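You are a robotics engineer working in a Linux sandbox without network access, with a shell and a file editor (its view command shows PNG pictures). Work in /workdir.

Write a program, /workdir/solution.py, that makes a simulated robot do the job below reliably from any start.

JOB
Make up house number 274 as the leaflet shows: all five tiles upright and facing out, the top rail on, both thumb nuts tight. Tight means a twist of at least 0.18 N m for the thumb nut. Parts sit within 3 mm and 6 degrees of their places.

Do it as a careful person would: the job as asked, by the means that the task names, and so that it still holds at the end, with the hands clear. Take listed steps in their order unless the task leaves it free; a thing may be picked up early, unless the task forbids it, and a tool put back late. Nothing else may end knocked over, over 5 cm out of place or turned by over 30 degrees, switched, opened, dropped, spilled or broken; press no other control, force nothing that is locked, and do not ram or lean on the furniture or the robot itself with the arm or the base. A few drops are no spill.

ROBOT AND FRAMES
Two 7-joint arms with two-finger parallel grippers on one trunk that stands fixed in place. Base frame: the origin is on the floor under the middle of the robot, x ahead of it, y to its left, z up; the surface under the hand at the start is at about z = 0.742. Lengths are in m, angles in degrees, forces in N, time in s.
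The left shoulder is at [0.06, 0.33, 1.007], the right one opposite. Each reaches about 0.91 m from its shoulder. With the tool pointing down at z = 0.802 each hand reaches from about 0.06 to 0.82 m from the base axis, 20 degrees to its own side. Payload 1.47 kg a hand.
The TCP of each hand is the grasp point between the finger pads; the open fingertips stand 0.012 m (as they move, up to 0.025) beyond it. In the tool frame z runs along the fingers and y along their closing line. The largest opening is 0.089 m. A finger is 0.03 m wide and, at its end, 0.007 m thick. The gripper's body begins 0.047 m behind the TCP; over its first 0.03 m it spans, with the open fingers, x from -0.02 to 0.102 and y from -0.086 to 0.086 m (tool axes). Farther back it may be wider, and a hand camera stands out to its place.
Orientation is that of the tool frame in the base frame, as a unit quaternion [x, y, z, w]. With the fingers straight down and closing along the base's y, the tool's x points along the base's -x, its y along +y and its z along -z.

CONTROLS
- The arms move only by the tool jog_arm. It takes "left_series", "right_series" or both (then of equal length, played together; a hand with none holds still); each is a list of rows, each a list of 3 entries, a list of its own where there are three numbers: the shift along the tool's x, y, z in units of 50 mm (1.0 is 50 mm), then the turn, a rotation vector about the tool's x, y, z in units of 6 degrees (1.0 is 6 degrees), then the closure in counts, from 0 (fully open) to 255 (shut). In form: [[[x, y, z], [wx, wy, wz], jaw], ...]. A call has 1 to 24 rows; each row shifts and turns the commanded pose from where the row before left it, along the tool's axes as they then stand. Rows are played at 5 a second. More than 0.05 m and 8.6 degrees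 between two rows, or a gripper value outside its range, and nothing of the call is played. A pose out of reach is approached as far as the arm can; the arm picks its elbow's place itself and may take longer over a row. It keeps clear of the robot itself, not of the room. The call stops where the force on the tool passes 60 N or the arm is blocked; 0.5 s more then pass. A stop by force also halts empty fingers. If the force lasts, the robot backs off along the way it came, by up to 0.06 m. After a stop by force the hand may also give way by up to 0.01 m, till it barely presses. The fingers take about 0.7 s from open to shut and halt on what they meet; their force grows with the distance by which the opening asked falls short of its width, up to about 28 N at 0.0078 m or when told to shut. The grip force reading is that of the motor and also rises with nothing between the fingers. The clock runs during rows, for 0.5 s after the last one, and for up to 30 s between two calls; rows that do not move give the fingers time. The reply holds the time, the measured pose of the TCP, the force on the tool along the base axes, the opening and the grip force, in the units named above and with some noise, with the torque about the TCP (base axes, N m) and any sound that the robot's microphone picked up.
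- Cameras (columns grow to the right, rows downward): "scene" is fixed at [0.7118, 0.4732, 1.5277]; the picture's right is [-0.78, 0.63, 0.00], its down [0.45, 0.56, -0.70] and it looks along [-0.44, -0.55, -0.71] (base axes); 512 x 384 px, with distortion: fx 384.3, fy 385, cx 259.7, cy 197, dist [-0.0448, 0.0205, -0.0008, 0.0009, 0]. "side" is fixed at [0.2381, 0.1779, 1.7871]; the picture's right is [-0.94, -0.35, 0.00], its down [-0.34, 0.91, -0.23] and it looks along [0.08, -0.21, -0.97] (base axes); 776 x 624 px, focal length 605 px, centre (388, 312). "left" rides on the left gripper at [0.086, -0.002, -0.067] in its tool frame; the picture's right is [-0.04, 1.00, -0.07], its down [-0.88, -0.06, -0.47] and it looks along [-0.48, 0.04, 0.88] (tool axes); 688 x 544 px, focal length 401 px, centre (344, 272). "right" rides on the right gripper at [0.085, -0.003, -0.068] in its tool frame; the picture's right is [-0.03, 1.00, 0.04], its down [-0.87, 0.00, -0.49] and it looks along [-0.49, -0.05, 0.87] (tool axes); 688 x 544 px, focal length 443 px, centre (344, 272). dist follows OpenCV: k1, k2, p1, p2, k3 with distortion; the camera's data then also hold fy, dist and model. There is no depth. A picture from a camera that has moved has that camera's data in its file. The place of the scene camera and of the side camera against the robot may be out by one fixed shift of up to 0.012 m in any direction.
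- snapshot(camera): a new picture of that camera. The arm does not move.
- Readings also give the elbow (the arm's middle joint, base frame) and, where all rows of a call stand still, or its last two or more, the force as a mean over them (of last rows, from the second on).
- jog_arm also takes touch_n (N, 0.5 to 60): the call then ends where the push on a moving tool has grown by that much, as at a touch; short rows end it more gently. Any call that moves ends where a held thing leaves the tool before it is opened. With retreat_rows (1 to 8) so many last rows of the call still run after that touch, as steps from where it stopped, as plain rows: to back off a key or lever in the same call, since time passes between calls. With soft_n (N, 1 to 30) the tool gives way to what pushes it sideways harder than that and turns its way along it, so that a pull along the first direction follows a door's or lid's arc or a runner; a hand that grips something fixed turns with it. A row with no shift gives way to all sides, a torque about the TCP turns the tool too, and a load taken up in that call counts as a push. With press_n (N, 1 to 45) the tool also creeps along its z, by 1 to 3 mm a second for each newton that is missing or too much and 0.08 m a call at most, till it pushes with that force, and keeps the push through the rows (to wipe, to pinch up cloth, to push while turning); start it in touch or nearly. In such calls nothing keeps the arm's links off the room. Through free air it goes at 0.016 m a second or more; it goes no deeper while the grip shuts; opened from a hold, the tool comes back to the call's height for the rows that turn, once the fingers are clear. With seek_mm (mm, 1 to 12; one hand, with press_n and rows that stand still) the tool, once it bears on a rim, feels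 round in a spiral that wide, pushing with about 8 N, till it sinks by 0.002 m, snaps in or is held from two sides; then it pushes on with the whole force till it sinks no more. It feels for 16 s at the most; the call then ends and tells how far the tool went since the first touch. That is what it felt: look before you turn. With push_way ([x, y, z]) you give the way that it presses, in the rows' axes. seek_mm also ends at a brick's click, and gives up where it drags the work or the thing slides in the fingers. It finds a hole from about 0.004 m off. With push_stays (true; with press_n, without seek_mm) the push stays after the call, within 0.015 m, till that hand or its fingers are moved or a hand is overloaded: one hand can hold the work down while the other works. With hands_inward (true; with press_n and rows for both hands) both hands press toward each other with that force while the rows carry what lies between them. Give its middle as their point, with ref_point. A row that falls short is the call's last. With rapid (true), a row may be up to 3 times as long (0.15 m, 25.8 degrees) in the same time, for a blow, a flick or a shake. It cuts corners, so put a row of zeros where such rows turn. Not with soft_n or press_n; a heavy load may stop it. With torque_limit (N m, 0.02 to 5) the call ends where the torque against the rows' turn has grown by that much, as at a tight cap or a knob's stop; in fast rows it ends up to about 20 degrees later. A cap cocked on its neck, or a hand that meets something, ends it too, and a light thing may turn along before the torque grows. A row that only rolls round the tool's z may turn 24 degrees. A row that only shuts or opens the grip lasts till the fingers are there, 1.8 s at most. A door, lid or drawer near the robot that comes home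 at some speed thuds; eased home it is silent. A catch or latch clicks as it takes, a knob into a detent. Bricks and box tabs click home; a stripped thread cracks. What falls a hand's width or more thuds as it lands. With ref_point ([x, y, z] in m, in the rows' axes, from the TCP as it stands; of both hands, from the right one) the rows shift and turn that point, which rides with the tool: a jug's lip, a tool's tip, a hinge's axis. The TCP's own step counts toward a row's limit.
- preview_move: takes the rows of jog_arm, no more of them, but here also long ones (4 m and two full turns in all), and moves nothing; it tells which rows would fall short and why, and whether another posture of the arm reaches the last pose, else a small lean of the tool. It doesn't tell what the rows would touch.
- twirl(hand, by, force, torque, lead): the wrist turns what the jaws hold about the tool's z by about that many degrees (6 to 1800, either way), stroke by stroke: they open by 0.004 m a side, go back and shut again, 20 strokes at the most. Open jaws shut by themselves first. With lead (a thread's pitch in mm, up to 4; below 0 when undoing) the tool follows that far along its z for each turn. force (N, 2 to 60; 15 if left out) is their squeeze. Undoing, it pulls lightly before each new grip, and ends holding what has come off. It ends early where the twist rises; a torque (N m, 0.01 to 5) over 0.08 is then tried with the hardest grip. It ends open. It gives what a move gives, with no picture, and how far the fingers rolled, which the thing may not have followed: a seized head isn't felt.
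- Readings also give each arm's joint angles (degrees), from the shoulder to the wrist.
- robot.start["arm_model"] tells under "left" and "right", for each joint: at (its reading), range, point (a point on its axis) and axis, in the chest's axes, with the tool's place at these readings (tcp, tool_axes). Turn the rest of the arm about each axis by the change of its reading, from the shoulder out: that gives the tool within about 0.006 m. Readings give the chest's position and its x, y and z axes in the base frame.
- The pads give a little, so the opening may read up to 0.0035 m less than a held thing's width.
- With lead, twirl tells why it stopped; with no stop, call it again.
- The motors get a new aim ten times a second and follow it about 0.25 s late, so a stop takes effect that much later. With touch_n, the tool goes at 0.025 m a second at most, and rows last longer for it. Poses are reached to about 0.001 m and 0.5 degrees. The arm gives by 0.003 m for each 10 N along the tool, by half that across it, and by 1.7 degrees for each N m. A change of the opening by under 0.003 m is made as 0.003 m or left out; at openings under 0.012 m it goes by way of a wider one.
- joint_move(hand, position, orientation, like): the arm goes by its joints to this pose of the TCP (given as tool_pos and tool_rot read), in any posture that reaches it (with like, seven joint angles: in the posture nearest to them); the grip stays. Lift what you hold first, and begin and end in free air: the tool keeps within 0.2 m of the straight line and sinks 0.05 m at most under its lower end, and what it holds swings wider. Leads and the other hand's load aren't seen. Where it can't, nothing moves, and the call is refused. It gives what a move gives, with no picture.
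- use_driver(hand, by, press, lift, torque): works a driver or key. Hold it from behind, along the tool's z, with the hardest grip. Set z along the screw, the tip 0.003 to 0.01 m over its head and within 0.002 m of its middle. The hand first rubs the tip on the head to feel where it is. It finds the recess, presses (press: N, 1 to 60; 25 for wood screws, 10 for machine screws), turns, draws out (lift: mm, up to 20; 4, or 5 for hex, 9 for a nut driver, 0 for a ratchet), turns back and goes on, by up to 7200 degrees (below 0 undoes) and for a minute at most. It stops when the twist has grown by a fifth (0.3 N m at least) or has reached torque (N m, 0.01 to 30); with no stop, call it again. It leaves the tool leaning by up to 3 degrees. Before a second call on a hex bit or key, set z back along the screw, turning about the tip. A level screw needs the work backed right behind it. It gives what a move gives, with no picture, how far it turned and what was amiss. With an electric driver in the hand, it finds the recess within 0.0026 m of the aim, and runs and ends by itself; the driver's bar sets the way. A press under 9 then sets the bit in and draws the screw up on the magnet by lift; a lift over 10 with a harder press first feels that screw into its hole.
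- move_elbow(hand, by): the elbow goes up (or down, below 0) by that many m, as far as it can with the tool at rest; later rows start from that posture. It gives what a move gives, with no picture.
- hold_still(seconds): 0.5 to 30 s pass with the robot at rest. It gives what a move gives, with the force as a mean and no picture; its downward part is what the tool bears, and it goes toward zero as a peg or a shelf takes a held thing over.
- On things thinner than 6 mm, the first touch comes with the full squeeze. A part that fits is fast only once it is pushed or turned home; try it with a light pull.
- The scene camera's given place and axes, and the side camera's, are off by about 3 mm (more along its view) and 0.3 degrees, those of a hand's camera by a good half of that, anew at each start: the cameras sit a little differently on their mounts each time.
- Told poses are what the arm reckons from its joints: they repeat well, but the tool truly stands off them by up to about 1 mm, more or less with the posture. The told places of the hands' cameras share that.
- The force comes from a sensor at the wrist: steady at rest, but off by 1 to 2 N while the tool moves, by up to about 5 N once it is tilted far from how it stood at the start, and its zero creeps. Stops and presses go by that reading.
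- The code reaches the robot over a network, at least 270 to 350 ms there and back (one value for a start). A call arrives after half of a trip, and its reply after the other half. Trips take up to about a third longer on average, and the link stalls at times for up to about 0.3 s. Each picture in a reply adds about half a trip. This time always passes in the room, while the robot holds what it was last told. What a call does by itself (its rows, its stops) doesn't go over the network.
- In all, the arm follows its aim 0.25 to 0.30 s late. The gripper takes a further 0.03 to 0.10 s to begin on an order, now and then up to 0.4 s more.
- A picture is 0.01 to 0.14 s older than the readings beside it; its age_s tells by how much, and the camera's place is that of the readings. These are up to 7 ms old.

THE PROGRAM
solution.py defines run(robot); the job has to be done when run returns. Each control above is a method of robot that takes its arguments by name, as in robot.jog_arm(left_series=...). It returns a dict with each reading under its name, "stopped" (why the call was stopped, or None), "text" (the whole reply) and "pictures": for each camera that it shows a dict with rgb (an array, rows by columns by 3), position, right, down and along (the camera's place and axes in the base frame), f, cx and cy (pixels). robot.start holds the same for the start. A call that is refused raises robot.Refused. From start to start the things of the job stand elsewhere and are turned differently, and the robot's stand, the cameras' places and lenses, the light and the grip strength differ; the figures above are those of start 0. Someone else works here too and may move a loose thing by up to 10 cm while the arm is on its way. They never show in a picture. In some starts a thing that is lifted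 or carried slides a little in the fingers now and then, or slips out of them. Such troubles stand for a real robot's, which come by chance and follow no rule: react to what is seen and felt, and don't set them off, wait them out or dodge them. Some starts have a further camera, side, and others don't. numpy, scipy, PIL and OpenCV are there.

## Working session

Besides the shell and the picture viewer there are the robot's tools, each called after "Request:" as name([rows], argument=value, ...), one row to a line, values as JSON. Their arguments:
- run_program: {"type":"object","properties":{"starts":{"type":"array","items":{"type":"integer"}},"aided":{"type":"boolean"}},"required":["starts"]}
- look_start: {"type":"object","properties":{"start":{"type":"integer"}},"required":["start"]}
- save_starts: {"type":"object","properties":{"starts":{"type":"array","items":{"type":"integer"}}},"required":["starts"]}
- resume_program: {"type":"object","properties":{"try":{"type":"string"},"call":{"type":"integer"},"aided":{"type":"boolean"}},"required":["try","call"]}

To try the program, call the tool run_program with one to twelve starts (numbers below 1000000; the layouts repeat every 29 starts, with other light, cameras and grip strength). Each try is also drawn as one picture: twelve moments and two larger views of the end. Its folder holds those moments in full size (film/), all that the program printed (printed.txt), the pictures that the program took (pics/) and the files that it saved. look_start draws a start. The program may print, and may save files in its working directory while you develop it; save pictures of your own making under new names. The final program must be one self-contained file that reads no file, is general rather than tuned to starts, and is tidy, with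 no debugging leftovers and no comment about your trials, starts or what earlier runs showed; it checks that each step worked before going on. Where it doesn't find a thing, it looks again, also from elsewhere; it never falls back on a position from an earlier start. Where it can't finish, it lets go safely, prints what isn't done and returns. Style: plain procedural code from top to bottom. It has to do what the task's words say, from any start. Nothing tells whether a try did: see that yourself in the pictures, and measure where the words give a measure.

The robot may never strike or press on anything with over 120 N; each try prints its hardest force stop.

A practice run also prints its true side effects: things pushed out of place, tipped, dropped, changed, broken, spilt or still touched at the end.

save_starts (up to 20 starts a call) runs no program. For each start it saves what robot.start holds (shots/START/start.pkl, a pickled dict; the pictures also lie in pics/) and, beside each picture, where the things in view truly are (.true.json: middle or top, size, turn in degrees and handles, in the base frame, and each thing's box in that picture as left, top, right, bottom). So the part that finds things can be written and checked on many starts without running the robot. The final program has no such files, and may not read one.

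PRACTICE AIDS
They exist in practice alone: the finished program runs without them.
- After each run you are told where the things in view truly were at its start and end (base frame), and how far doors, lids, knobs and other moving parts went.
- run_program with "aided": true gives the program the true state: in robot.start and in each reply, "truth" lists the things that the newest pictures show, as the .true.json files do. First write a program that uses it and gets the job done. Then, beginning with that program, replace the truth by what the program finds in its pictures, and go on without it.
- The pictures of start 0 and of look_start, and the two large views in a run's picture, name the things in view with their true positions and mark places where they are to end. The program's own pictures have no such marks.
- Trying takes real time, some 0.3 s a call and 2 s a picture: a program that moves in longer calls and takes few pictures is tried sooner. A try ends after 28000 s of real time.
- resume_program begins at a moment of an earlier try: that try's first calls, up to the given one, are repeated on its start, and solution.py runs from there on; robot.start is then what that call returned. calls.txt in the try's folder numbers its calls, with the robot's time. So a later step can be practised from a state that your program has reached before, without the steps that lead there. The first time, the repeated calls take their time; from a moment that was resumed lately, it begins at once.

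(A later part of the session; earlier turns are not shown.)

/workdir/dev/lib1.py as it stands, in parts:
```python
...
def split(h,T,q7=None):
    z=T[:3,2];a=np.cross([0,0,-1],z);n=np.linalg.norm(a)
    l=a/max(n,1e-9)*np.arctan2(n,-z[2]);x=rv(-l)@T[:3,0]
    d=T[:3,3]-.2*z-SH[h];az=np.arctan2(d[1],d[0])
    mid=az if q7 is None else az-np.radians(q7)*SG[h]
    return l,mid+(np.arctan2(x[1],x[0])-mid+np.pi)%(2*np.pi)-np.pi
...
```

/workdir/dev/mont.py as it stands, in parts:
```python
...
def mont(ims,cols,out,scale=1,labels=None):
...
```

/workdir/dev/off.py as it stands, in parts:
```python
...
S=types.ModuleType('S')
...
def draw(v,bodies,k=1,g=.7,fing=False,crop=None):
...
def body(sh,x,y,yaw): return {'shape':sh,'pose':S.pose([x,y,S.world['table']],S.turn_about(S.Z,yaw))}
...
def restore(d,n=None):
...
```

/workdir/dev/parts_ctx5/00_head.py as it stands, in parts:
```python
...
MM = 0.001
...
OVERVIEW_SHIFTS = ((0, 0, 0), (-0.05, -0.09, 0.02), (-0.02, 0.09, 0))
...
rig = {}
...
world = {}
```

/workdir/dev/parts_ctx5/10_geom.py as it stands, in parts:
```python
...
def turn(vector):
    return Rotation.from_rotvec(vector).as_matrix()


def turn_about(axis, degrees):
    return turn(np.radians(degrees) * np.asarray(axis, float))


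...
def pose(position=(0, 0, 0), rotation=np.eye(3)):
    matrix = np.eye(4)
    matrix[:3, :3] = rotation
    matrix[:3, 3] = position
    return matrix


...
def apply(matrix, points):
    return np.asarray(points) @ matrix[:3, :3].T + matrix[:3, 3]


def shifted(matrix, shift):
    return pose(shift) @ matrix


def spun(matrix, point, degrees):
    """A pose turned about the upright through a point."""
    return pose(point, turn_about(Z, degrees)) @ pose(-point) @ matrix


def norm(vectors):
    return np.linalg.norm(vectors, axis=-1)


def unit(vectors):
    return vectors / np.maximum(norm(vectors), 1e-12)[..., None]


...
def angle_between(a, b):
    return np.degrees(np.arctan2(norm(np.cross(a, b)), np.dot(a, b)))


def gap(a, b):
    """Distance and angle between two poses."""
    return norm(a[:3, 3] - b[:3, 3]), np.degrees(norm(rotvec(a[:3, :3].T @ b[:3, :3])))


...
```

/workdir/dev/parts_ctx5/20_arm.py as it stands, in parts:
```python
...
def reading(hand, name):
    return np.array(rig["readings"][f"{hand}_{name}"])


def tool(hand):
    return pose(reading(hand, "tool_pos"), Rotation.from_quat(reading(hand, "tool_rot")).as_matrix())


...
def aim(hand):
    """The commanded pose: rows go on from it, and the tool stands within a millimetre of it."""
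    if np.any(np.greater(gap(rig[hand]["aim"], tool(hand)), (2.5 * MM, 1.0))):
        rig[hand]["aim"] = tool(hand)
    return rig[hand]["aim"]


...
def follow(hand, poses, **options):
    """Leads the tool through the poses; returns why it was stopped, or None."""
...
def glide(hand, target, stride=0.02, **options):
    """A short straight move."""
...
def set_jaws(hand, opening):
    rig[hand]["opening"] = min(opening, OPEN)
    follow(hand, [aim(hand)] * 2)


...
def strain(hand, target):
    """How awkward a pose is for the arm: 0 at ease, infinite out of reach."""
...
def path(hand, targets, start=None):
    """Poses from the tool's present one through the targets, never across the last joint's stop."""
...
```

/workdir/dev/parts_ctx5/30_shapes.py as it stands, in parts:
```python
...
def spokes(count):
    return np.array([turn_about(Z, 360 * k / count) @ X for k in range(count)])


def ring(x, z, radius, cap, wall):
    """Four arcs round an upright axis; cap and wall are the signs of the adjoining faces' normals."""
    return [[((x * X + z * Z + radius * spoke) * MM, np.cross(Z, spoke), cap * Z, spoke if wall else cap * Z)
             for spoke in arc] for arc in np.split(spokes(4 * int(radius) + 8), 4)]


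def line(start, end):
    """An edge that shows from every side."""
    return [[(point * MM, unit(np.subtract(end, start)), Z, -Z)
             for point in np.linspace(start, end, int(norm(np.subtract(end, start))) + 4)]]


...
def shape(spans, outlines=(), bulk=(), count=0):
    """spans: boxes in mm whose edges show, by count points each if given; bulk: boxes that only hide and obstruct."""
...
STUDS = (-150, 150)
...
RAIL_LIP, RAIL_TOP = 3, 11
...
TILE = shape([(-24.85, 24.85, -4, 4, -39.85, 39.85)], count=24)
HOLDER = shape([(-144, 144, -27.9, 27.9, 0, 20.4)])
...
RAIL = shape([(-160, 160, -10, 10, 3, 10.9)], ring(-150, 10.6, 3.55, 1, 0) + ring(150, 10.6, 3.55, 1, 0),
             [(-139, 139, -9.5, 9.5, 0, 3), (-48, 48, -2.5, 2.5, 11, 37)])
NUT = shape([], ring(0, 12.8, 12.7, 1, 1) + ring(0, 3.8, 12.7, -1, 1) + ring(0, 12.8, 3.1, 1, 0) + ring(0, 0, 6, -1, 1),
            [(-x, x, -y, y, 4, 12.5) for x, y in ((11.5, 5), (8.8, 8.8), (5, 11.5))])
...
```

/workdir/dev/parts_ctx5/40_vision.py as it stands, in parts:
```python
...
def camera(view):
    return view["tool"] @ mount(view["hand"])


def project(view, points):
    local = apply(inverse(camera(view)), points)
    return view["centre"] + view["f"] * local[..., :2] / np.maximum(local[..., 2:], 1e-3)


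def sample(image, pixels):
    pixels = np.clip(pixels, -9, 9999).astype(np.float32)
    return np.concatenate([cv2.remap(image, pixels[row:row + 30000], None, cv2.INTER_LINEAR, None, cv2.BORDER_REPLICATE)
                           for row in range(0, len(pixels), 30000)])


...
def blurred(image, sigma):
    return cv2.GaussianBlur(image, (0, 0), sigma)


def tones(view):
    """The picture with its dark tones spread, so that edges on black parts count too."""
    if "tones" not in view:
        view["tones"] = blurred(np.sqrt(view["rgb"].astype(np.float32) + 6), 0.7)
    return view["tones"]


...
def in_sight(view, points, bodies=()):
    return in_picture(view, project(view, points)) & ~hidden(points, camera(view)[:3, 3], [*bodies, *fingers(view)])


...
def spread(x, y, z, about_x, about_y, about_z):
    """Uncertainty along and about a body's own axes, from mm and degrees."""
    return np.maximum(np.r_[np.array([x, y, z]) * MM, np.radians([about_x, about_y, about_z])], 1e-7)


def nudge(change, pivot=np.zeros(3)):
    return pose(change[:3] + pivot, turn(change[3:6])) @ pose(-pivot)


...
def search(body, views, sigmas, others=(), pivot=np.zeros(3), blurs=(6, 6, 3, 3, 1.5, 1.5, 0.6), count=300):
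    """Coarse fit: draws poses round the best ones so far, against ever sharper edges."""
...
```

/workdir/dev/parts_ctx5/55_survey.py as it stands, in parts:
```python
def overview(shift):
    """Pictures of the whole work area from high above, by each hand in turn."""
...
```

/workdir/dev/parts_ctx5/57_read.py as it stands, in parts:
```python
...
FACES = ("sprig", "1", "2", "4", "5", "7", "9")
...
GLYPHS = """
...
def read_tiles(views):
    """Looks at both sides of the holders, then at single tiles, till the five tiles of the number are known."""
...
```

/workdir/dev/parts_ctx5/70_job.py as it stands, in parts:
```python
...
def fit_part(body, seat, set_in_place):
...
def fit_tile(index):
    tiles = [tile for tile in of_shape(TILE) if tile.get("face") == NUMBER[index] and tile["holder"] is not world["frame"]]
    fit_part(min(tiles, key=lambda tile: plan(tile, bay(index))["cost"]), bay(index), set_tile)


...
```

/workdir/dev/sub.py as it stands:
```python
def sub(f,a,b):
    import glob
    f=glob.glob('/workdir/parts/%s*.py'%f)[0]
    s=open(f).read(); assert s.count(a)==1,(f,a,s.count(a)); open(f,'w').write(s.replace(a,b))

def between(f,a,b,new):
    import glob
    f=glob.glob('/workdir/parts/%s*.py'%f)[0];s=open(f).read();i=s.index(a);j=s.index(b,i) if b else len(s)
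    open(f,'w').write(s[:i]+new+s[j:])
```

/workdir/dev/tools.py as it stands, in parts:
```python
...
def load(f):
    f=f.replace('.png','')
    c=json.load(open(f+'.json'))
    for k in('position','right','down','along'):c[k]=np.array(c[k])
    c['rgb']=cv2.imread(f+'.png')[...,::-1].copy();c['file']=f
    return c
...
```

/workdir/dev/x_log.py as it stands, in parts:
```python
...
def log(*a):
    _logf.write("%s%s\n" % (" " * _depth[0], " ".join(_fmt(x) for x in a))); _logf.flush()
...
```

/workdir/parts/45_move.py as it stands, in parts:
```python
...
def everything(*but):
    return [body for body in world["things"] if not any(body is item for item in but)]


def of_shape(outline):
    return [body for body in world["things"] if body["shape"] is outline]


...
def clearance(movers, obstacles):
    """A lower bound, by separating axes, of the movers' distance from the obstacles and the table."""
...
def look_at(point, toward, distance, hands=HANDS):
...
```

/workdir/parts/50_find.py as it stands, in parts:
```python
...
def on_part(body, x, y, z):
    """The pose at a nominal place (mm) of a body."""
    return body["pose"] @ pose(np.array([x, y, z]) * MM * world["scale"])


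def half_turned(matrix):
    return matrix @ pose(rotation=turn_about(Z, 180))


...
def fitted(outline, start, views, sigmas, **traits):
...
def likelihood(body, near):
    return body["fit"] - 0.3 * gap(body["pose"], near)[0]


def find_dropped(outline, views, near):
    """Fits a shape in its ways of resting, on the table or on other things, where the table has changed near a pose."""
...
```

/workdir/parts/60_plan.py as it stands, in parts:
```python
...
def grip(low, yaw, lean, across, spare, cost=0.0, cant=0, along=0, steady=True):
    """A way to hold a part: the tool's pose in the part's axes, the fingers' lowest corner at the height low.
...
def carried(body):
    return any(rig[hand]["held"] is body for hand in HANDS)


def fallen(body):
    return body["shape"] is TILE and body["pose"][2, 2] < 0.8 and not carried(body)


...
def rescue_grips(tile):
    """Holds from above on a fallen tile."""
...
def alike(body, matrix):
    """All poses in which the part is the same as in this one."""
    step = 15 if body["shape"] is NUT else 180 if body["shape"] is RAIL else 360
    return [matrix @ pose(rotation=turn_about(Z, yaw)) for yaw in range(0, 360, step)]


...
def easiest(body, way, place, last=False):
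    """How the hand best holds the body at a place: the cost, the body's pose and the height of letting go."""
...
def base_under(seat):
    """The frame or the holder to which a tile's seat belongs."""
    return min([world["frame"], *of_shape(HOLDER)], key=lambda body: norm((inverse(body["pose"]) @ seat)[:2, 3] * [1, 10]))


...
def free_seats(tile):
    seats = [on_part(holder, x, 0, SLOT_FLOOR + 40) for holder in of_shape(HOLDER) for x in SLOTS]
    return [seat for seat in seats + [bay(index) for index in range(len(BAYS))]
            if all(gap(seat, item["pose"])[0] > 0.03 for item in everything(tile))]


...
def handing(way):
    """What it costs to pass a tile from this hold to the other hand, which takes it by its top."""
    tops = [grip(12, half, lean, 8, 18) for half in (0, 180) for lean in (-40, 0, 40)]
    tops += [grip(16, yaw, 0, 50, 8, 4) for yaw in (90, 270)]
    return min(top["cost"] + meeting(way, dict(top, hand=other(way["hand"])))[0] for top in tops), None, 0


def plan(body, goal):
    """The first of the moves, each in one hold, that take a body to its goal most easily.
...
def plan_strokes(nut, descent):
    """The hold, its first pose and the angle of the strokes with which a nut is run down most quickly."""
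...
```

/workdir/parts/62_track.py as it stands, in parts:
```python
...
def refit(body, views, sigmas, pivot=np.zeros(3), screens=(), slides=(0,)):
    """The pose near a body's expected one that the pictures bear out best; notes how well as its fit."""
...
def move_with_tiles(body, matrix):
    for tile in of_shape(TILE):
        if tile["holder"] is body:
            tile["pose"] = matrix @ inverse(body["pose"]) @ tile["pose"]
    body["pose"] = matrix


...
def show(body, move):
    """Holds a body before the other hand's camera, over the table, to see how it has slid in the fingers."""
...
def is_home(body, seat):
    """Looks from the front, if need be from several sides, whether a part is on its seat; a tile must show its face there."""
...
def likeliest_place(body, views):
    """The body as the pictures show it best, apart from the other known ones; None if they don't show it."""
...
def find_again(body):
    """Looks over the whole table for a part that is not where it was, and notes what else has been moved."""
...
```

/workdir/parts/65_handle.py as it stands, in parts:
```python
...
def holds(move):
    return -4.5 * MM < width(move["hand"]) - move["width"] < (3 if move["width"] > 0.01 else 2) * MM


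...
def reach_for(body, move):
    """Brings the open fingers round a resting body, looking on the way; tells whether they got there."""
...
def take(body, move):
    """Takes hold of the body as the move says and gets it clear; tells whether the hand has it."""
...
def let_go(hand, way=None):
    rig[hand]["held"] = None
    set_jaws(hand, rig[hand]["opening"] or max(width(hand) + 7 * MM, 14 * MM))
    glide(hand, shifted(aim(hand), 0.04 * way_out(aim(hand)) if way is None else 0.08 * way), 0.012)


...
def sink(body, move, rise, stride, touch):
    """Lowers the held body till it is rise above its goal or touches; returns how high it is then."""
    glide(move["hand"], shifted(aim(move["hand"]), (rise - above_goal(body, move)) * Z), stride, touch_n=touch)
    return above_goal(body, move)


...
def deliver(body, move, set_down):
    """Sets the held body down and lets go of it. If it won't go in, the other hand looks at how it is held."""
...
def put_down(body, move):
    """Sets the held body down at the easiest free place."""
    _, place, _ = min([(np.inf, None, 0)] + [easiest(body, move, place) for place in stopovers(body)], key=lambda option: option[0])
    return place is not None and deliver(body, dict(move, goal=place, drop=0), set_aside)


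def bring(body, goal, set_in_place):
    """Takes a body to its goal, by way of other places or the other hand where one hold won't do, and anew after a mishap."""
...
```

```bash
cd /workdir && cp -r parts dev/parts_ctx6 && cat dev/t22.py dev/off.py dev/t23.py dev/show.py dev/mock2.py
```

```text
from off import *
import re
ims=[]
for d in sorted(glob.glob('runs/'+sys.argv[1]+'*')):
    L=open(d+'/log.txt').read().split('\n');M=pickle.load(open(d+'/meta.pkl','rb'));sn=[]
    for l in L:
        m=re.search(r'#(\d+) snapshot',l)
        if m:sn.append(int(m[1]))
        if '<inspect True TILE' in l:
            later=[k for k in M if k>sn[-1]];restore(d,later[0] if later else sn[-1]);V=[view(d,k,M) for k in sn[-2:]]
            p=np.array(list(map(float,re.search(r'<(\S+) (\S+) (\S+) y',l[l.index('TILE'):]).groups())))/1000
            b=min(S.of_shape(S.TILE),key=lambda b:np.linalg.norm(b['pose'][:3,3]-p))
            print(d[5:],sn[-1],b['face'],'up %.1f'%-b['pose'][2,1],['%.2f%s'%S.face_seen(b['pose']@S.pose(rotation=S.turn(np.pi*a)),V,S.everything(b)) for a in (0*S.Z,S.Z,S.X,S.Y)])
            ims.append(draw(V[0],[],1,.6,False,(p,(300,300))))
mont(ims,5,'pics/m.png',.8)
import sys,types,glob,pickle,os,time
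sys.path.insert(0,'/workdir/dev')
from tools import *
from layouts import things
np.set_printoptions(suppress=True,linewidth=170,precision=3)
S=types.ModuleType('S')
for f in sorted(glob.glob('/workdir/parts/*.py')): exec(compile(open(f).read(),f,'exec'),S.__dict__)
def start(s):
    S.set_up(types.SimpleNamespace(start=pickle.load(open(f'/workdir/shots/{s}/start.pkl','rb'))))

def views(d,skip0=True):
    out=[]
    for f in sorted(glob.glob(d+'/pics/*.png')):
        h=f[:-4].split('_')[-1]
        if h in S.HANDS and not(skip0 and '/000_' in f):
            v=S.as_view(h,load(f),S.OPEN);v['file']=f;out.append(v)
    return out
def draw(v,bodies,k=1,g=.7,fing=False,crop=None):
    im=(255*(v['rgb'][...,::-1]/255.)**g).astype(np.uint8);im=cv2.resize(im,None,fx=k,fy=k,interpolation=cv2.INTER_CUBIC)
    for b in list(bodies)+(S.fingers(v) if fing else []):
        l,n,_=S.edges_in_view(b,v,bodies)
        if not len(l):continue
        p=S.project(v,S.apply(S.placement(b),l));o,c=S.nearest_edges(v,p,n,3)
        for q,oo,cc in zip((p+.5)*k-.5,o,c):
            cv2.circle(im,(int(q[0]*16),int(q[1]*16)),8,(0,255,0) if abs(oo)<1 and cc>.3 else (0,0,255),-1,cv2.LINE_AA,4)
    if crop is not None:
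        c=(S.project(v,crop[0])*k).astype(int);im=cv2.getRectSubPix(im,crop[1],(float(c[0]),float(c[1])))
    return im
def body(sh,x,y,yaw): return {'shape':sh,'pose':S.pose([x,y,S.world['table']],S.turn_about(S.Z,yaw))}
def trims(): return [np.r_[S.rig[h]['trim'][:3,3]*1000,np.degrees(S.rotvec(S.rig[h]['trim'][:3,:3]))].round(2) for h in S.HANDS]
def restore(d,n=None):
    "world as it was at photo n of a run; returns that view"
    s=int(d.rstrip('/').split('start')[-1].split('_')[0]);start(s%29)
    M=pickle.load(open(d+'/meta.pkl','rb'));n=n or max(M);m=M[n]
    S.world.update(scale=m['scale'],table=m['table'],things=[dict(b,shape=getattr(S,b['shape'].replace('STAND','FRAME'))) for b in m['things']])
    for b in S.world['things']:
        if b.get('holder') is not None:b['holder']=S.world['things'][b['holder']]
    if S.world['things']:S.world['frame']=S.world['things'][0]
    for h in S.HANDS:S.rig[h].update(trim=m['trims'][h],mount=m['mounts'][h])
    return view(d,n,M)
def view(d,n,M=None):
    M=M or pickle.load(open(d+'/meta.pkl','rb'));m=M[n]
    fs=sorted(glob.glob(d+'/pics/*t.png'),key=lambda f:int(os.path.basename(f).split('_')[0]))
    v=S.as_view(m['hand'],load(fs[list(M).index(n)-len(M)]),m['opening']);v['n']=n;return v
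def allviews(d):
    M=pickle.load(open(d+'/meta.pkl','rb'));return [view(d,n,M) for n in M]
"planner on the fallen tiles of an injected run"
from off import *
import re
cv2.setNumThreads(1)
for d in sorted(glob.glob('runs/'+sys.argv[1]+'*')):
    L=open(d+'/log.txt').read().split('\n');M=pickle.load(open(d+'/meta.pkl','rb'));sn=[]
    for l in L:
        m=re.search(r'#(\d+) snapshot',l)
        if m:sn.append(int(m[1]))
        if '<inspect True TILE' in l:
            later=[k for k in M if k>sn[-1]];restore(d,later[0] if later else sn[-1])
            p=np.array(list(map(float,re.search(r'<(\S+) (\S+) (\S+) y',l[l.index('TILE'):]).groups())))/1000
            b=min(S.of_shape(S.TILE),key=lambda b:np.linalg.norm(b['pose'][:3,3]-p));P=b['pose']
            if not S.fallen(b):continue
            o=[];t0=time.time();goal=S.bay({'sprig':0,'2':1,'4':3}[b['face']])
            for _ in range(5):
                m=S.plan(b,goal)
                if m['cost']==np.inf:o.append('NONE');break
                T=m['start']@m['hold'];o.append('%s%d/%d c%.0f'%(m['hand'][0],m['width']*1000,S.angle_between(T[:3,2],-S.Z),m['cost']-14))
                for h in S.HANDS:S.rig[h]['held']=None
                if m['goal'] is None:
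                    S.rig[m['hand']]['held']=b;b['move']=m;S.rig['readings']=dict(S.rig['readings'],**{m['hand']+'_tool_pos':T[:3,3],m['hand']+'_tool_rot':S.Rotation.from_matrix(T[:3,:3]).as_quat()});o[-1]+=' AIR';continue
                b['pose']=m['goal']
                if m['last']:break
            print(d[5:],sn[-1],'t%d z%d'%(S.angle_between(P[:3,2],S.Z),(P[2,3]-S.world['table'])*1000),'up%.1f'%-P[2,1],' > '.join(o),'[%ds]'%(time.time()-t0),flush=True)
from off import *
d=glob.glob('runs/'+sys.argv[1]+'*')[0];ims=[]
for n in sys.argv[4:]:
    v=restore(d,int(n.rstrip('r')));ims.append(draw(v,[] if 'r' in n else [b for b in S.everything() if len(b['shape']['edges'])],g=float(os.environ.get('G',.6)),fing='r' not in n))
mont(ims,int(sys.argv[2]),'pics/m.png',float(sys.argv[3]),sys.argv[4:])
"logic smoke test: stubbed vision, random stops and failures"
from synth import *
from mock import Mock
import collections
cv2.setNumThreads(1)
C=collections.Counter()
for n in 'show find_again set_on_table set_aside clear_away run_down is_home set_rail set_nut set_tile'.split():
    def w(f,n=n):
        def g(*a,**k):C[n]+=1;return f(*a,**k)
        return g
    setattr(S,n,w(getattr(S,n)))
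set_up=S.set_up
for a in sys.argv[1:]:
    s=int(a);rng=np.random.default_rng(s);S.set_up=set_up;synth(s%29);m=Mock(s%29,'/workdir/runs/007_start0');S.rig['robot']=m
    j=m.jog_arm
    def jog(j=j,**k):
        r=j(**k)
        if rng.random()<(.8 if 'torque_limit' in k or k.get('touch_n')==7 else .03):r['stopped']='x'
        for h in S.HANDS:
            if k.get('press_n')==8 and h+'_series' in k:r[h+'_tool_pos']=r[h+'_tool_pos']-[0,0,.006]
        return r
    m.jog_arm=jog
    S.set_up=S.survey=S.read_tiles=S.search=S.refine=lambda *a,**k:None
    S.agreement=lambda *a:.8 if rng.random()<.9 else .1
    S.holds=lambda m:rng.random()<.985
    S.face_seen=lambda M,*a:(.9,min(S.of_shape(S.TILE),key=lambda t:S.gap(t['pose'],M)[0])['face'])
    S.patches=lambda *a,**k:[]
    S.run(m);print(dict(C),flush=True)
```

```bash
cd /workdir
python3 - <<'E'
import sys; sys.path.insert(0,'dev')
from sub import sub,between
# A
sub('00','''# Twists (N m) at which a nut is taken as tight; the lower ones are for pads that slip first.
TWISTS = (0.28, 0.25, 0.22, 0.22)
''','''# Twists (N m): the one aimed at, and the least that is taken as tight where the pads slip before it.
FIRM_TWIST, LEAST_TWIST = 0.27, 0.21
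''')
sub('20','''    follow(hand, [aim(hand)] * 2)

''','''    follow(hand, [aim(hand)] * 2)
    if opening:
        rig[hand]["aim"] = tool(hand)


def torque_about(hand, point):
    """The torque on the tool about the upright through a point."""
    return (reading(hand, "ft_torque") + np.cross(tool(hand)[:3, 3] - point, reading(hand, "contact_force")))[2]

''')
between('65','def run_down(',None,'''def tighten(move, centre):
    """Turns a nut on in small steps till it resists firmly; returns the greatest twist that it bore at rest."""
    hand = move["hand"]
    free, twists = torque_about(hand, centre), []
    set_jaws(hand, 0)
    for _ in range(min(move["angle"], 60) // 2):
        follow(hand, [spun(rig[hand]["aim"], centre, -2)])
        twists.append(torque_about(hand, centre))
        if np.median([free, free, *twists][-3:]) - free > FIRM_TWIST:
            break
    set_jaws(hand, move["opening"])
    return max(map(min, twists, twists[1:])) - (free + torque_about(hand, centre)) / 2


def run_down(nut, seat):
    """Turns a started nut stroke by stroke till it seats, and tightens it; returns the twist that it bore."""
    move = plan_strokes(nut, nut["pose"][2, 3] - seat[2, 3] - 0.002)
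    hand, twist = move["hand"], 0
    if reach_for(nut, move):
        centre = nut["pose"][:3, 3]
        glide(hand, shifted(aim(hand), (seat[2, 3] + 0.002 - centre[2]) * Z), 0.003, touch_n=6)
        rapid = bool(angle_between(move["hold"][:3, 2], -Z) < 15)
        step, stops = 15 if rapid else 7.5, 0
        stroke = [spun(aim(hand), centre, -angle) for angle in np.arange(0, move["angle"] + 1, step)]
        for _ in range(3200 // move["angle"] + 6):
            rig[hand]["opening"] = 0
            stopped = follow(hand, [aim(hand)] + stroke[1:], torque_limit=LEAST_TWIST, rapid=rapid)
            if stops > 5 or not holds(move):
                break
            set_jaws(hand, move["opening"])
            follow(hand, stroke[int(gap(aim(hand), stroke[0])[1] / step - 0.01)::-1], rapid=rapid)
            if stopped:
                twist, stops = tighten(move, centre), stops + 1
                if twist > LEAST_TWIST:
                    break
                follow(hand, stroke[int(gap(aim(hand), stroke[0])[1] / step - 0.01)::-1], rapid=rapid)
        nut["pose"] = shifted(nut["pose"], (seat[2, 3] - centre[2]) * Z)
    let_go(hand)
    return twist


''')
E
```

```text
(no output)
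```

```bash
cd /workdir && python3 - <<'E'
import sys; sys.path.insert(0,'dev')
from sub import sub,between
between('65','def tighten(',None,'''def tighten(move, centre):
    """Turns a nut on in small steps till it resists firmly; returns the greatest twist that it bore at rest."""
    hand = move["hand"]
    torques = [torque_about(hand, centre)]
    set_jaws(hand, 0)
    for _ in range(min(move["angle"], 60) // 2):
        follow(hand, [spun(aim(hand), centre, -2)])
        torques.append(torque_about(hand, centre))
        if min(torques[-2:]) - torques[0] > FIRM_TWIST:
            break
    set_jaws(hand, move["opening"])
    twists = torques - np.linspace(torques[0], torque_about(hand, centre), len(torques))
    return np.minimum(twists[:-1], twists[1:]).max()


def run_down(nut, seat):
    """Turns a started nut stroke by stroke till it seats, and tightens it; returns the twist that it bore."""
    move = plan_strokes(nut, nut["pose"][2, 3] - seat[2, 3] - 0.002)
    hand, twists, seated = move["hand"], [0], False
    if reach_for(nut, move):
        centre = nut["pose"][:3, 3]
        glide(hand, shifted(aim(hand), (seat[2, 3] + 0.002 - centre[2]) * Z), 0.003, touch_n=6)
        rapid = bool(angle_between(move["hold"][:3, 2], -Z) < 15)
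        step = 15 if rapid else 7.5
        stroke = [spun(aim(hand), centre, -angle) for angle in np.arange(0, move["angle"] + 1, step)]
        for _ in range(3200 // move["angle"] + 8):
            if seated:
                twists.append(tighten(move, centre))
                seated = twists[-1] > LEAST_TWIST / 2
            else:
                rig[hand]["opening"] = 0
                seated = follow(hand, [aim(hand)] + stroke[1:], torque_limit=FIRM_TWIST, rapid=rapid)
                if not holds(move):
                    break
                set_jaws(hand, move["opening"])
            if twists[-1] > LEAST_TWIST or len(twists) > 6:
                break
            follow(hand, stroke[int(gap(aim(hand), stroke[0])[1] / step - 0.01)::-1], rapid=rapid)
        nut["pose"] = shifted(nut["pose"], (seat[2, 3] - centre[2]) * Z)
    let_go(hand)
    return twists[-1]


''')
# B
sub('50','''    buried = all(''','''    buried = outline is TILE and all(''')
# C
sub('60','''def fits(way,''','''def in_place(body, seat):
    """Whether a part rests on its seat; for a nut it is enough that it is started on its stud."""
    limits = (0.016, 20) if body["shape"] is NUT else (0.003, 6)
    return not carried(body) and any(np.all(np.less(gap(body["pose"], place), limits)) for place in alike(body, seat))


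def fits(way,''')
between('65','def bring(','def tighten(','''def bring(body, seat, set_in_place):
    """Takes a body to its seat, by way of other places or the other hand where one hold won't do, and anew after a mishap."""
    body["seat"] = seat
    for _ in range(16):
        if in_place(body, seat):
            return
        move = plan(body, seat)
        if move["cost"] == np.inf:
            raise RuntimeError("no hand can take it to its place")
        tipped, taken = body["shape"] is NUT and fallen(body), take(body, move)
        if taken and (move["goal"] is None or deliver(body, move, set_in_place if move["last"] else set_aside)):
            if tipped:
                find_again(body)
            continue
        body.setdefault("failed", []).append(move["index"])
        if not taken:
            let_go(move["hand"])
        elif put_down(body, move):
            continue
        if carried(body) and not holds(body["move"]):
            let_go(body["move"]["hand"])
        if not carried(body):
            find_again(body)
    raise RuntimeError("it does not go into its place")


''')
between('70','def fit_part(','def fit_tile(','''def fit_part(body, seat, set_in_place):
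    for _ in range(4):
        bring(body, seat, set_in_place)
        if is_home(body, seat):
            return
        find_again(body)
        if body["shape"] is RAIL and in_place(body, seat):
            return
    raise RuntimeError("it is not seen to sit in its place")


''')
between('70','    for twist in TWISTS:','        find_again(nut)','''    for _ in range(4):
        seat = min((on_part(of_shape(RAIL)[0], x, 0, RAIL_TOP) for x in STUDS), key=lambda end: gap(end, stud)[0])
        bring(nut, seat, set_nut)
        if run_down(nut, seat) > LEAST_TWIST and is_home(nut, seat):
            return
''')
# D
between('57','def face_seen(','def read_tiles(','''def likenesses(matrix, views, others):
    """How well each glyph matches the front of a tile at that pose; empty if no picture shows that front."""
    grid = np.stack(np.meshgrid(np.arange(-21.5, 22), -4.2, np.arange(33.5, -27, -1)), -1)[0].transpose(1, 0, 2)
    spots = apply(matrix, grid * MM * world["scale"])
    found = {}
    for view in views:
        slant = unit(matrix[:3, 3] - camera(view)[:3, 3]) @ matrix[:3, 1]
        if slant > 0.25 and in_sight(view, spots[6:-6:6, 6:-6:6].reshape(-1, 3), others).mean() > 0.9:
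            patch = blurred(sample(tones(view), project(view, spots))[..., 1], 1.2)
            patch /= np.percentile(patch, 88, axis=1, keepdims=True)
            for index, name in enumerate(FACES):
                glyph = np.float32([["#+-.".index(cell) for cell in row] for row in GLYPHS[index::len(FACES)]])
                likeness = cv2.matchTemplate(patch, cv2.resize(glyph, None, fx=3, fy=3), cv2.TM_CCOEFF_NORMED).max()
                found[name] = max(found.get(name, 0), float(likeness))
    return found


def face_seen(matrix, views, others, least=0.8):
    """The name of the glyph that the pictures show clearly on the front of a tile at that pose, or None."""
    found = likenesses(matrix, views, others)
    return max((name for name in found if found[name] > least), key=found.get, default=None)


def read_tile(tile, views):
    """Names a tile's face if a picture shows it, and turns its pose so that the face is its front."""
    for matrix in (tile["pose"], half_turned(tile["pose"])):
        name = face_seen(matrix, views, everything(tile))
        if name:
            tile.update(face=name, pose=matrix)


''')
sub('62','''            likeness, name = face_seen(seat, [view], [])
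            if likeness > 0.7 and name == body["face"]:
''','''            if face_seen(seat, [view], [], 0.7) == body["face"]:
''')
E
cat > dev/t22.py <<'E'
from off import *
import re
ims=[]
for d in sorted(sum([glob.glob('runs/'+a+'*') for a in sys.argv[1:]],[])):
    L=open(d+'/log.txt').read().split('\n');M=pickle.load(open(d+'/meta.pkl','rb'));sn=[]
    for l in L:
        m=re.search(r'#(\d+) snapshot',l)
        if m:sn.append(int(m[1]))
        if '<inspect True TILE' in l:
            later=[k for k in M if k>sn[-1]];restore(d,later[0] if later else sn[-1]);V=[view(d,k,M) for k in sn[-2:]]
            p=np.array(list(map(float,re.search(r'<(\S+) (\S+) (\S+) y',l[l.index('TILE'):]).groups())))/1000
            b=min(S.of_shape(S.TILE),key=lambda b:np.linalg.norm(b['pose'][:3,3]-p))
            def f(a,o):
                k=S.likenesses(b['pose']@S.pose(rotation=S.turn(np.pi*a)),V,o)
                return '%.2f(%s%.2f)'%(k[b['face']],max(k,key=k.get)[0],max(k.values())) if k else '-'
            print(d[5:],sn[-1],b['face'],'up %.1f'%-b['pose'][2,1],'sl',*['%.2f'%(S.unit(p-S.camera(v)[:3,3])@b['pose'][:3,1]) for v in V],*[f(a,S.everything(b))+('' if f(a,[])==f(a,S.everything(b)) else '/'+f(a,[])) for a in (0*S.Z,S.Z,S.X,S.Y)])
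            ims.append(draw(V[0],[],1,.6,False,(p,(300,300))))
mont(ims,7,'pics/m.png',.6)
E
python3 dev/t22.py 030 031
```

```text
030_start11 74 sprig up -1.0 sl -0.82 -0.88 - 0.00(s0.00) 0.00(40.25) -
030_start11 169 2 up -0.0 sl -0.34 0.63 0.96(20.96) 0.17(40.27) -/0.02(70.14) -/0.56(70.62)
030_start11 257 4 up -1.0 sl -0.76 -0.94 - 0.22(40.22) 0.00(s0.07) -
030_start11 338 4 up -0.0 sl -0.56 0.60 0.97(40.97) -/0.00(10.15) -/0.38(s0.45) 0.22(10.54)
030_start20 71 sprig up 0.0 sl -0.52 0.61 0.98(s0.98) 0.03(40.17) 0.02(s0.02) 0.29(20.49)
030_start20 152 2 up 1.0 sl 0.78 0.89 0.97(20.97) - - 0.52(70.59)
030_start20 247 4 up -0.0 sl -0.62 0.51 0.98(40.98) -/0.27(s0.39) -/0.26(10.30) 0.24(10.54)
030_start23 74 sprig up -0.0 sl -0.44 0.52 0.97(s0.97) 0.20(s0.20) -/0.15(40.28) -/0.24(20.48)
030_start23 185 2 up 0.0 sl -0.56 0.50 0.97(20.97) 0.06(10.12) -/0.01(70.12) -/0.55(70.61)
030_start23 271 4 up 1.0 sl 0.78 0.90 0.98(40.98) - - 0.25(10.57)
030_start25 70 sprig up 1.0 sl 0.91 0.88 0.94(s0.94) - - 0.38(10.52)
030_start25 166 2 up -1.0 sl -0.77 -0.84 - 0.11(20.11) 0.16(40.28) -
030_start25 250 4 up -1.0 sl -0.79 -0.87 - 0.15(s0.36)/0.23(s0.36) 0.00(10.10)/0.29(20.31) -
030_start6 180 2 up 0.0 sl -0.56 0.57 0.53(s0.96) 0.00(s0.00) 0.03(40.11) 0.45(20.45)
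030_start6 245 2 up 0.0 sl -0.47 0.60 0.51(s0.97) -/0.33(70.36) -/0.21(20.21) 0.47(20.47)
030_start6 309 4 up 0.0 sl -0.55 0.62 0.98(40.98) 0.00(s0.00) -/0.00(70.02) -/0.24(10.58)
030_start7 97 sprig up -0.8 sl -0.42 -0.99 - 0.00(40.11) 0.00(s0.00) -
030_start7 158 2 up 0.0 sl -0.52 0.46 0.97(20.97) 0.00(50.02) 0.00(s0.00) 0.54(70.60)
030_start7 252 4 up 1.0 sl 0.91 0.77 0.96(40.96) - - 0.20(10.57)
031_start11 99 sprig up 0.0 sl -0.37 0.58 0.98(s0.98) 0.00(50.10) -/0.00(s0.00) -/0.25(20.47)
031_start16 95 sprig up 1.0 sl 0.81 0.88 0.97(s0.97) - - 0.22(20.46)
031_start22 99 sprig up -0.1 sl -0.66 0.52 0.97(s0.97) 0.00(40.22) 0.13(70.15) -/0.26(20.48)
031_start22 186 7 up 0.9 sl 0.59 0.99 0.97(70.97) - - 0.35(20.52)
031_start25 87 sprig up 0.0 sl -0.55 0.61 0.00(s0.00) -/0.40(10.86) -/0.46(10.96) 0.00(40.06)
031_start25 148 sprig up -0.0 sl -0.44 0.55 0.00(s0.00) -/0.20(s0.20) -/0.00(20.13) 0.00(s0.00)
031_start6 96 sprig up 0.0 sl -0.56 0.56 -/0.03(20.10) 0.61(s0.61) 0.07(20.33) -/0.15(70.19)
031_start6 159 sprig up -0.0 sl -0.40 0.53 0.00(s0.00) -/0.59(s0.59) -/0.08(20.25) 0.00(s0.00)
031_start7 119 sprig up -1.0 sl -0.77 -0.93 - 0.00(20.03) 0.21(40.22) -
```

```bash
cd /workdir && python3 - <<'E'
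import sys; sys.path.insert(0,'dev')
from sub import sub,between
between('30','NUT = shape(','LEAFLET_LEAN','''NUT = shape([], ring(0, 12.8, 12.7, 1, 1) + ring(0, 3.8, 12.7, -1, 1) + ring(0, 12.8, 3.1, 1, 0)
            + ring(0, 0, 6, -1, 1) + ring(0, 0, 3.1, -1, 0),
            [(-x, x, -y, y, 4, 12.5) for x, y in ((11.5, 5), (8.8, 8.8), (5, 11.5))])
# The ways in which a dropped part may rest: the patch that it covers, the height of its origin and its turn from upright.
TILE.update(yaws=range(0, 180, 22), restings=[((80, 50, 10), 4, np.array([Z, X, Y])), ((80, 16, 30), 25, turn_about(Y, 90)),
                                              ((50, 16, 50), 44, np.eye(3))])
RAIL.update(yaws=(0,), restings=[((320, 20, 15), 0, np.eye(3))])
NUT.update(yaws=range(0, 360, 45), restings=[((24, 24, 12), 0, np.eye(3)), ((24, 14, 18), 12.5, turn_about(X, 90)),
                                             ((24, 24, 9), 12.8, turn_about(X, 180))])
''')
sub('30','''RAIL_LIP, RAIL_TOP = 3, 11
''','''RAIL_LIP, RAIL_TOP, NUT_MIDDLE = 3, 11, 8.3
''')
between('62','def likeliest_place(',None,'''def likeliest_place(body, views):
    """The body as the pictures show it best, apart from the other known ones; None if they don't show it."""
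    known, world["things"] = world["things"], everything(body)
    outline, raised = body["shape"], body["pose"][2, 3] > world["table"] + 0.02
    found = [fitted(outline, body["pose"], views, spread(2, 2, 2 * raised, 0, 0, 1), holder=body.get("holder"))]
    if outline is TILE:
        found += [fitted(TILE, seat, views, spread(1, 1, 1, 1, 0, 1), holder=base_under(seat)) for seat in free_seats(body)]
    else:
        found += (find_holders if outline is HOLDER else find_rails if outline is RAIL else find_nuts)(views)
        found += [fitted(outline, body["seat"], views, spread(1, 1, 3, 0, 0, 0.3))] if "seat" in body else []
    found = ([item for item in found if item["fit"] > (0.72 if outline is TILE else 0.55)]
             or [item for item in find_dropped(outline, views, body["pose"]) if item["fit"] > (0.55 if outline is RAIL else 0.67)])
    world["things"] = known
    return max(found, key=lambda item: likelihood(item, body["pose"]), default=None)


def twins(body, matrix):
    """The poses in which a part has about the same outline as in this one."""
    middle = NUT_MIDDLE * MM * Z * (body["shape"] is NUT)
    axes = (Z, X, Y) if body["shape"] is TILE else (X,) if body["shape"] is NUT else (Z,)
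    return [matrix] + [matrix @ nudge(np.r_[0, 0, 0, np.pi * axis], middle) for axis in axes]


def twin_seen(body, matrix, views):
    """Of a pose's twins, the one that agrees with what shows of a tile's face and is nearest to the body's last pose."""
    options = []
    for twin in twins(body, matrix):
        likeness = max(likenesses(twin, views, others).get(body.get("face"), 0.5) for others in ([], everything(body)))
        options.append((-likeness, gap(twin, body["pose"])[1], twin))
    return min(options, key=lambda option: option[:2])[2]


def how_it_lies(body, views):
    """Refits a part to close pictures; False if they don't show it. Another tile that lies there is noted as such."""
    sigmas, trials = spread(*[2] * 3, *[0.5 if body["shape"] is RAIL else 3] * 3), []
    for start in twins(body, body["pose"]) if body["shape"] is NUT else [body["pose"]]:
        body["pose"] = start
        trials.append((refit(body, views, sigmas), body["fit"]))
    matrix, fit = max(trials, key=lambda trial: trial[1])
    if fit < 0.4:
        return False
    matrix = shifted(matrix, max(-clearance([dict(body, pose=matrix)], []), world["table"] - matrix[2, 3], 0) * Z)
    if body["shape"] is TILE:
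        names = {face_seen(twin, views, []) for twin in twins(body, matrix)} - {None}
        if names and body["face"] not in names:
            name = names.pop()
            stranger = min(of_shape(TILE), key=lambda tile: (tile.get("face", name) != name, gap(tile["pose"], matrix)[0]))
            stranger["face"] = name
            stranger.update(pose=twin_seen(stranger, matrix, views), holder=body["holder"])
            return False
        matrix = twin_seen(body, matrix, views)
    body["pose"] = matrix
    return True


def inspect(body):
    """Looks closely at a part from two sides; tells whether it is there."""
    axis = 2 if body["shape"] is NUT else 1
    aside = body["pose"][:3, axis if abs(body["pose"][2, axis]) < 0.7 else 0] * (X + Y)
    return how_it_lies(body, [look_at(body["pose"][:3, 3], unit(side * aside + Z), 0.22) for side in (0.7, -0.7)])


def find_again(body):
    """Looks over the whole table for a part that is not where it was, and notes what else has been moved."""
    last = body["pose"]
    for shift in OVERVIEW_SHIFTS:
        views, body["pose"] = overview(shift), last
        on_table = [item for item in of_shape(HOLDER) + of_shape(RAIL) + of_shape(NUT)
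                    if item is not body and item["pose"][2, 3] < world["table"] + 0.02]
        for item in on_table + [body]:
            found = likeliest_place(item, views)
            if found:
                move_with_tiles(item, found["pose"] if item["shape"] is NUT else twin_seen(item, found["pose"], views))
                item["holder"] = found.get("holder")
        plain = found and "dropped" not in found and (body["shape"] is HOLDER or body["shape"] is RAIL)
        if plain or found and inspect(body):
            return
    raise RuntimeError("it is not to be seen anywhere")


''')
sub('60','''    return body["shape"] is TILE and body["pose"][2, 2] < 0.8 and not carried(body)''','''    return body["shape"] is not RAIL and body["pose"][2, 2] < 0.8 and not carried(body)''')
sub('60','''def grips(body):
    if fallen(body):
        return rescue_grips(body)
''','''def tipping_grips(nut):
    """Holds from above on a nut that lies on its head or stands on its rim."""
    ways = []
    turns, low = ((180,), -2.5) if nut["pose"][2, 2] < -0.7 else ((90, -90), -6)
    for angle, lean, along in itertools.product(turns, range(-30, 61, 15), (-4, 4)):
        way = grip(low, 0, lean, 25, 10, along=along)
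        ways.append(dict(way, hold=pose(NUT_MIDDLE * MM * world["scale"] * Z, turn_about(Y, angle)) @ way["hold"], steady=False))
    return ways


def grips(body):
    if fallen(body):
        return rescue_grips(body) if body["shape"] is TILE else tipping_grips(body)
''')
sub('60',''' + [grip(1, 0, 60, 25, 12, 8, along=-9)] + [''',''' + [''')
sub('60','''def plan(body, goal):
    """The first of the moves, each in one hold, that take a body to its goal most easily.

    A fallen tile is to be passed to the other hand, so its last move has no goal.
    """
''','''def tipping(nut, way):
    """Where a fallen nut is best set down: from its head on to its rim, or from there tipped till it rights itself."""
    hand, tilt = way["hand"], 90 if nut["pose"][2, 2] < -0.7 else 40
    places = [shifted(place, (0.008 + 0.013 * np.sin(np.radians(tilt))) * Z)
              @ pose(rotation=turn_about(Z, yaw) @ turn_about(Y, side * tilt))
              for place in table_places(nut) for yaw in range(0, 360, 30) for side in (-1, 1)]
    options = [(strain(hand, place @ way["hold"]) + 10 * gap(place, nut["pose"])[0], place, 0)
               for place in places if (place @ way["hold"])[2, 2] < -0.45]
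    for option in sorted(options, key=lambda option: option[0])[:30]:
        if fits(way, option[1] @ way["hold"], way["opening"], nut):
            return option
    return np.inf, None, 0


def last_leg(body, way, goal):
    """How a hold ends at best. A fallen tile passes to the other hand, so that leg has no goal; a fallen nut is tipped."""
    if not fallen(body):
        return easiest(body, way, goal, True)
    return handing(way) if body["shape"] is TILE else tipping(body, way)


def plan(body, goal):
    """The first of the moves, each in one hold, that take a body to its goal most easily."""
''')
sub('60','''[handing(way) if fallen(body) else easiest(body, way, goal, True) for way in ways]]''','''[last_leg(body, way, goal) for way in ways]]''')
sub('60','''drop=drop, last=stop == 0)''','''drop=drop,
                last=stop == 0 and not fallen(body))''')
sub('60','''    if body["shape"] is not TILE or fallen(body):
        return table_places(body)
''','''    if body["shape"] is NUT and fallen(body):
        return []
    if body["shape"] is not TILE or fallen(body):
        return table_places(body)
''')
sub('65','''sink(body, move, -0.002, 0.002, 4) < 0.008''','''sink(body, move, -0.012, 0.002, 3) < 0.008''')
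E
for r in 031_start11 031_start6 031_start16 031_start7; do echo == $r; grep -E "TRUTH|<likeliest_place.*NUT|<find_again.*NUT|snapshot|<inspect.*NUT" runs/$r/log.txt | awk '/snapshot/{n=$1} /TRUTH/{t=$0} /<find_again|<inspect/{print n, $0}' | cut -c1-150 | head -24; done; ls runs/028_start3
```

```text
== 031_start11
#333  <find_again None NUT<462.9 109.0 741.6 y0.7 t0.0@35> fit0.82
#490  <find_again None NUT<411.6 -19.1 741.6 y91.4 t0.0@-133> fit0.62
#559   <inspect True NUT<337.6 -84.0 754.1 y137.6 t89.1@47> fit0.77
#559  <find_again None NUT<337.6 -84.0 754.1 y137.6 t89.1@47> fit0.77
#614  <find_again None NUT<339.5 -155.4 741.6 y179.9 t0.0@159> fit0.06
#845  <find_again None NUT<424.0 -190.9 741.6 y-1.4 t0.0@-27> fit0.62
#1171  <find_again None NUT<448.4 -156.2 741.6 y1.4 t0.0@-109> fit0.02
#1481  <find_again None NUT<363.9 -153.7 741.6 y2.0 t0.0@-97> fit0.75
#1708  <find_again None NUT<350.1 -21.0 741.6 y-177.3 t0.0@-23> fit0.75
== 031_start6
#338  <find_again None NUT<612.4 154.5 729.3 y-1.0 t0.0@-85> fit0.74
#474   <inspect True NUT<808.8 -748.1 740.0 y-95.1 t69.9@2> fit0.42
#474  <find_again None NUT<808.8 -748.1 740.0 y-95.1 t69.9@2> fit0.42
== 031_start16
#307   <inspect True NUT<511.4 175.3 757.0 y61.8 t87.7@-29> fit0.69
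#307  <find_again None NUT<511.4 175.3 757.0 y61.8 t87.7@-29> fit0.69
#341  <find_again None NUT<549.8 -362.4 744.3 y0.2 t0.0@-82> fit0.75
== 031_start7
#244  <find_again None NUT<371.9 160.3 748.6 y-1.0 t0.0@20> fit0.01
#277  <find_again None NUT<376.9 103.6 748.6 y44.1 t0.0@168> fit0.81
#450  <find_again None NUT<645.7 -382.5 748.6 y0.1 t0.0@125> fit0.81
#482  <find_again None NUT<599.4 -366.1 748.6 y0.7 t0.0@-154> fit0.79
calls.txt
film
film.png
log.txt
meta.pkl
pics
printed.txt
solution.py
truth.pkl
```

```bash
cd /workdir && cat > dev/t24.py <<'E'
"nut twins in close views"
from off import *
ims=[]
for r,n,close in (('031_start11',333,1),('031_start11',490,1),('031_start11',559,0),('031_start11',614,1),('031_start11',845,1),('031_start11',1481,1),('031_start16',307,0),('031_start16',341,1),('031_start7',277,1),('031_start7',450,1)):
    d='runs/'+r;M=pickle.load(open(d+'/meta.pkl','rb'));ks=list(M);i=ks.index(n)
    L=open(d+'/log.txt').read();import re
    l=L[L.index('#%d snapshot'%n):];l=l[l.index('<find_again'):].split('\n')[0]
    p=np.array(list(map(float,re.search(r'NUT<(\S+) (\S+) (\S+) y',l).groups())))/1000
    restore(d,ks[i+1]);V=[view(d,k,M) for k in (ks[i+1:i+2] if close else ks[i-1:i+1])]
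    b=min(S.of_shape(S.NUT),key=lambda b:np.linalg.norm(b['pose'][:3,3]-p));P=b['pose'];o=[]
    for st in S.twins(b,P):
        b['pose']=st;m=S.refit(b,V,S.spread(2,2,2,3,3,3));b['pose']=m
        o.append('t%.0f z%.1f f%.2f'%(S.angle_between(m[:3,2],S.Z),(m[2,3]-S.world['table'])*1000,b['fit']))
        ims.append(draw(V[0],[b],2,.7,False,(p+.005*S.Z,(180,180))))
    print(r,n,o)
mont(ims,8,'pics/m.png',1)
E
python3 dev/t24.py
```

```text
031_start11 333 ['t1 z-1.8 f0.69', 't179 z14.4 f0.66']
031_start11 490 ['t1 z-2.3 f0.65', 't180 z14.2 f0.64']
031_start11 559 ['t91 z12.6 f0.77', 't89 z12.4 f0.64']
031_start11 614 ['t1 z-3.1 f0.71', 't180 z13.5 f0.65']
031_start11 845 ['t0 z0.2 f0.83', 't180 z16.5 f0.58']
031_start11 1481 ['t3 z-1.6 f0.71', 't174 z14.6 f0.56']
031_start16 307 ['t93 z13.3 f0.68', 't87 z12.5 f0.52']
031_start16 341 ['t0 z-2.1 f0.66', 't179 z14.1 f0.63']
031_start7 277 ['t0 z-1.0 f0.79', 't178 z15.7 f0.52']
031_start7 450 ['t0 z-0.5 f0.84', 't179 z17.3 f0.59']
```

View /workdir/pics/m.png

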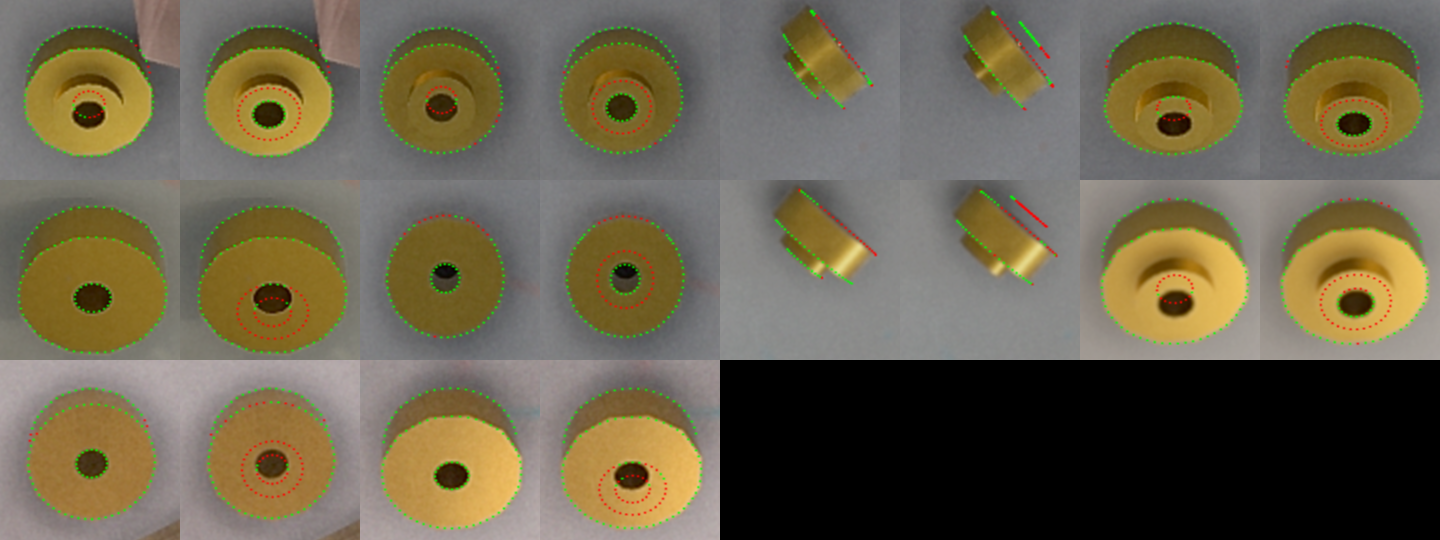

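```bash
cd /workdir && python3 - <<'E'
import sys; sys.path.insert(0,'dev')
from sub import sub,between
between('30','def ring(','def line(','''def ring(x, z, radius, cap, wall):
    """Four arcs round an upright axis; cap and wall are the signs of the normals of the faces with which they show."""
    return [[((x * X + z * Z + radius * spoke) * MM, np.cross(Z, spoke), cap * Z if cap else spoke, spoke if wall else cap * Z)
             for spoke in arc] for arc in np.split(spokes(4 * int(radius) + 8), 4)]


''')
sub('30','''ring(0, 0, 6, -1, 1) + ring(0, 0, 3.1, -1, 0)''','''ring(0, 0, 7.3, 0, 1) + ring(0, 3.8, 7.3, 0, 1) + ring(0, 0, 3.1, -1, 0)''')
E
python3 dev/t24.py
```

```text
031_start11 333 ['t1 z-1.8 f0.69', 't179 z14.4 f0.80']
031_start11 490 ['t1 z-2.3 f0.65', 't179 z13.9 f0.77']
031_start11 559 ['t91 z12.8 f0.78', 't89 z12.5 f0.65']
031_start11 614 ['t1 z-3.1 f0.71', 't178 z13.5 f0.79']
031_start11 845 ['t0 z0.2 f0.83', 't179 z16.7 f0.54']
031_start11 1481 ['t3 z-1.6 f0.71', 't174 z14.6 f0.66']
031_start16 307 ['t93 z13.2 f0.68', 't87 z12.6 f0.53']
031_start16 341 ['t0 z-2.1 f0.66', 't179 z14.2 f0.77']
031_start7 277 ['t0 z-1.0 f0.79', 't177 z15.7 f0.61']
031_start7 450 ['t0 z-0.5 f0.84', 't180 z17.1 f0.57']
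```

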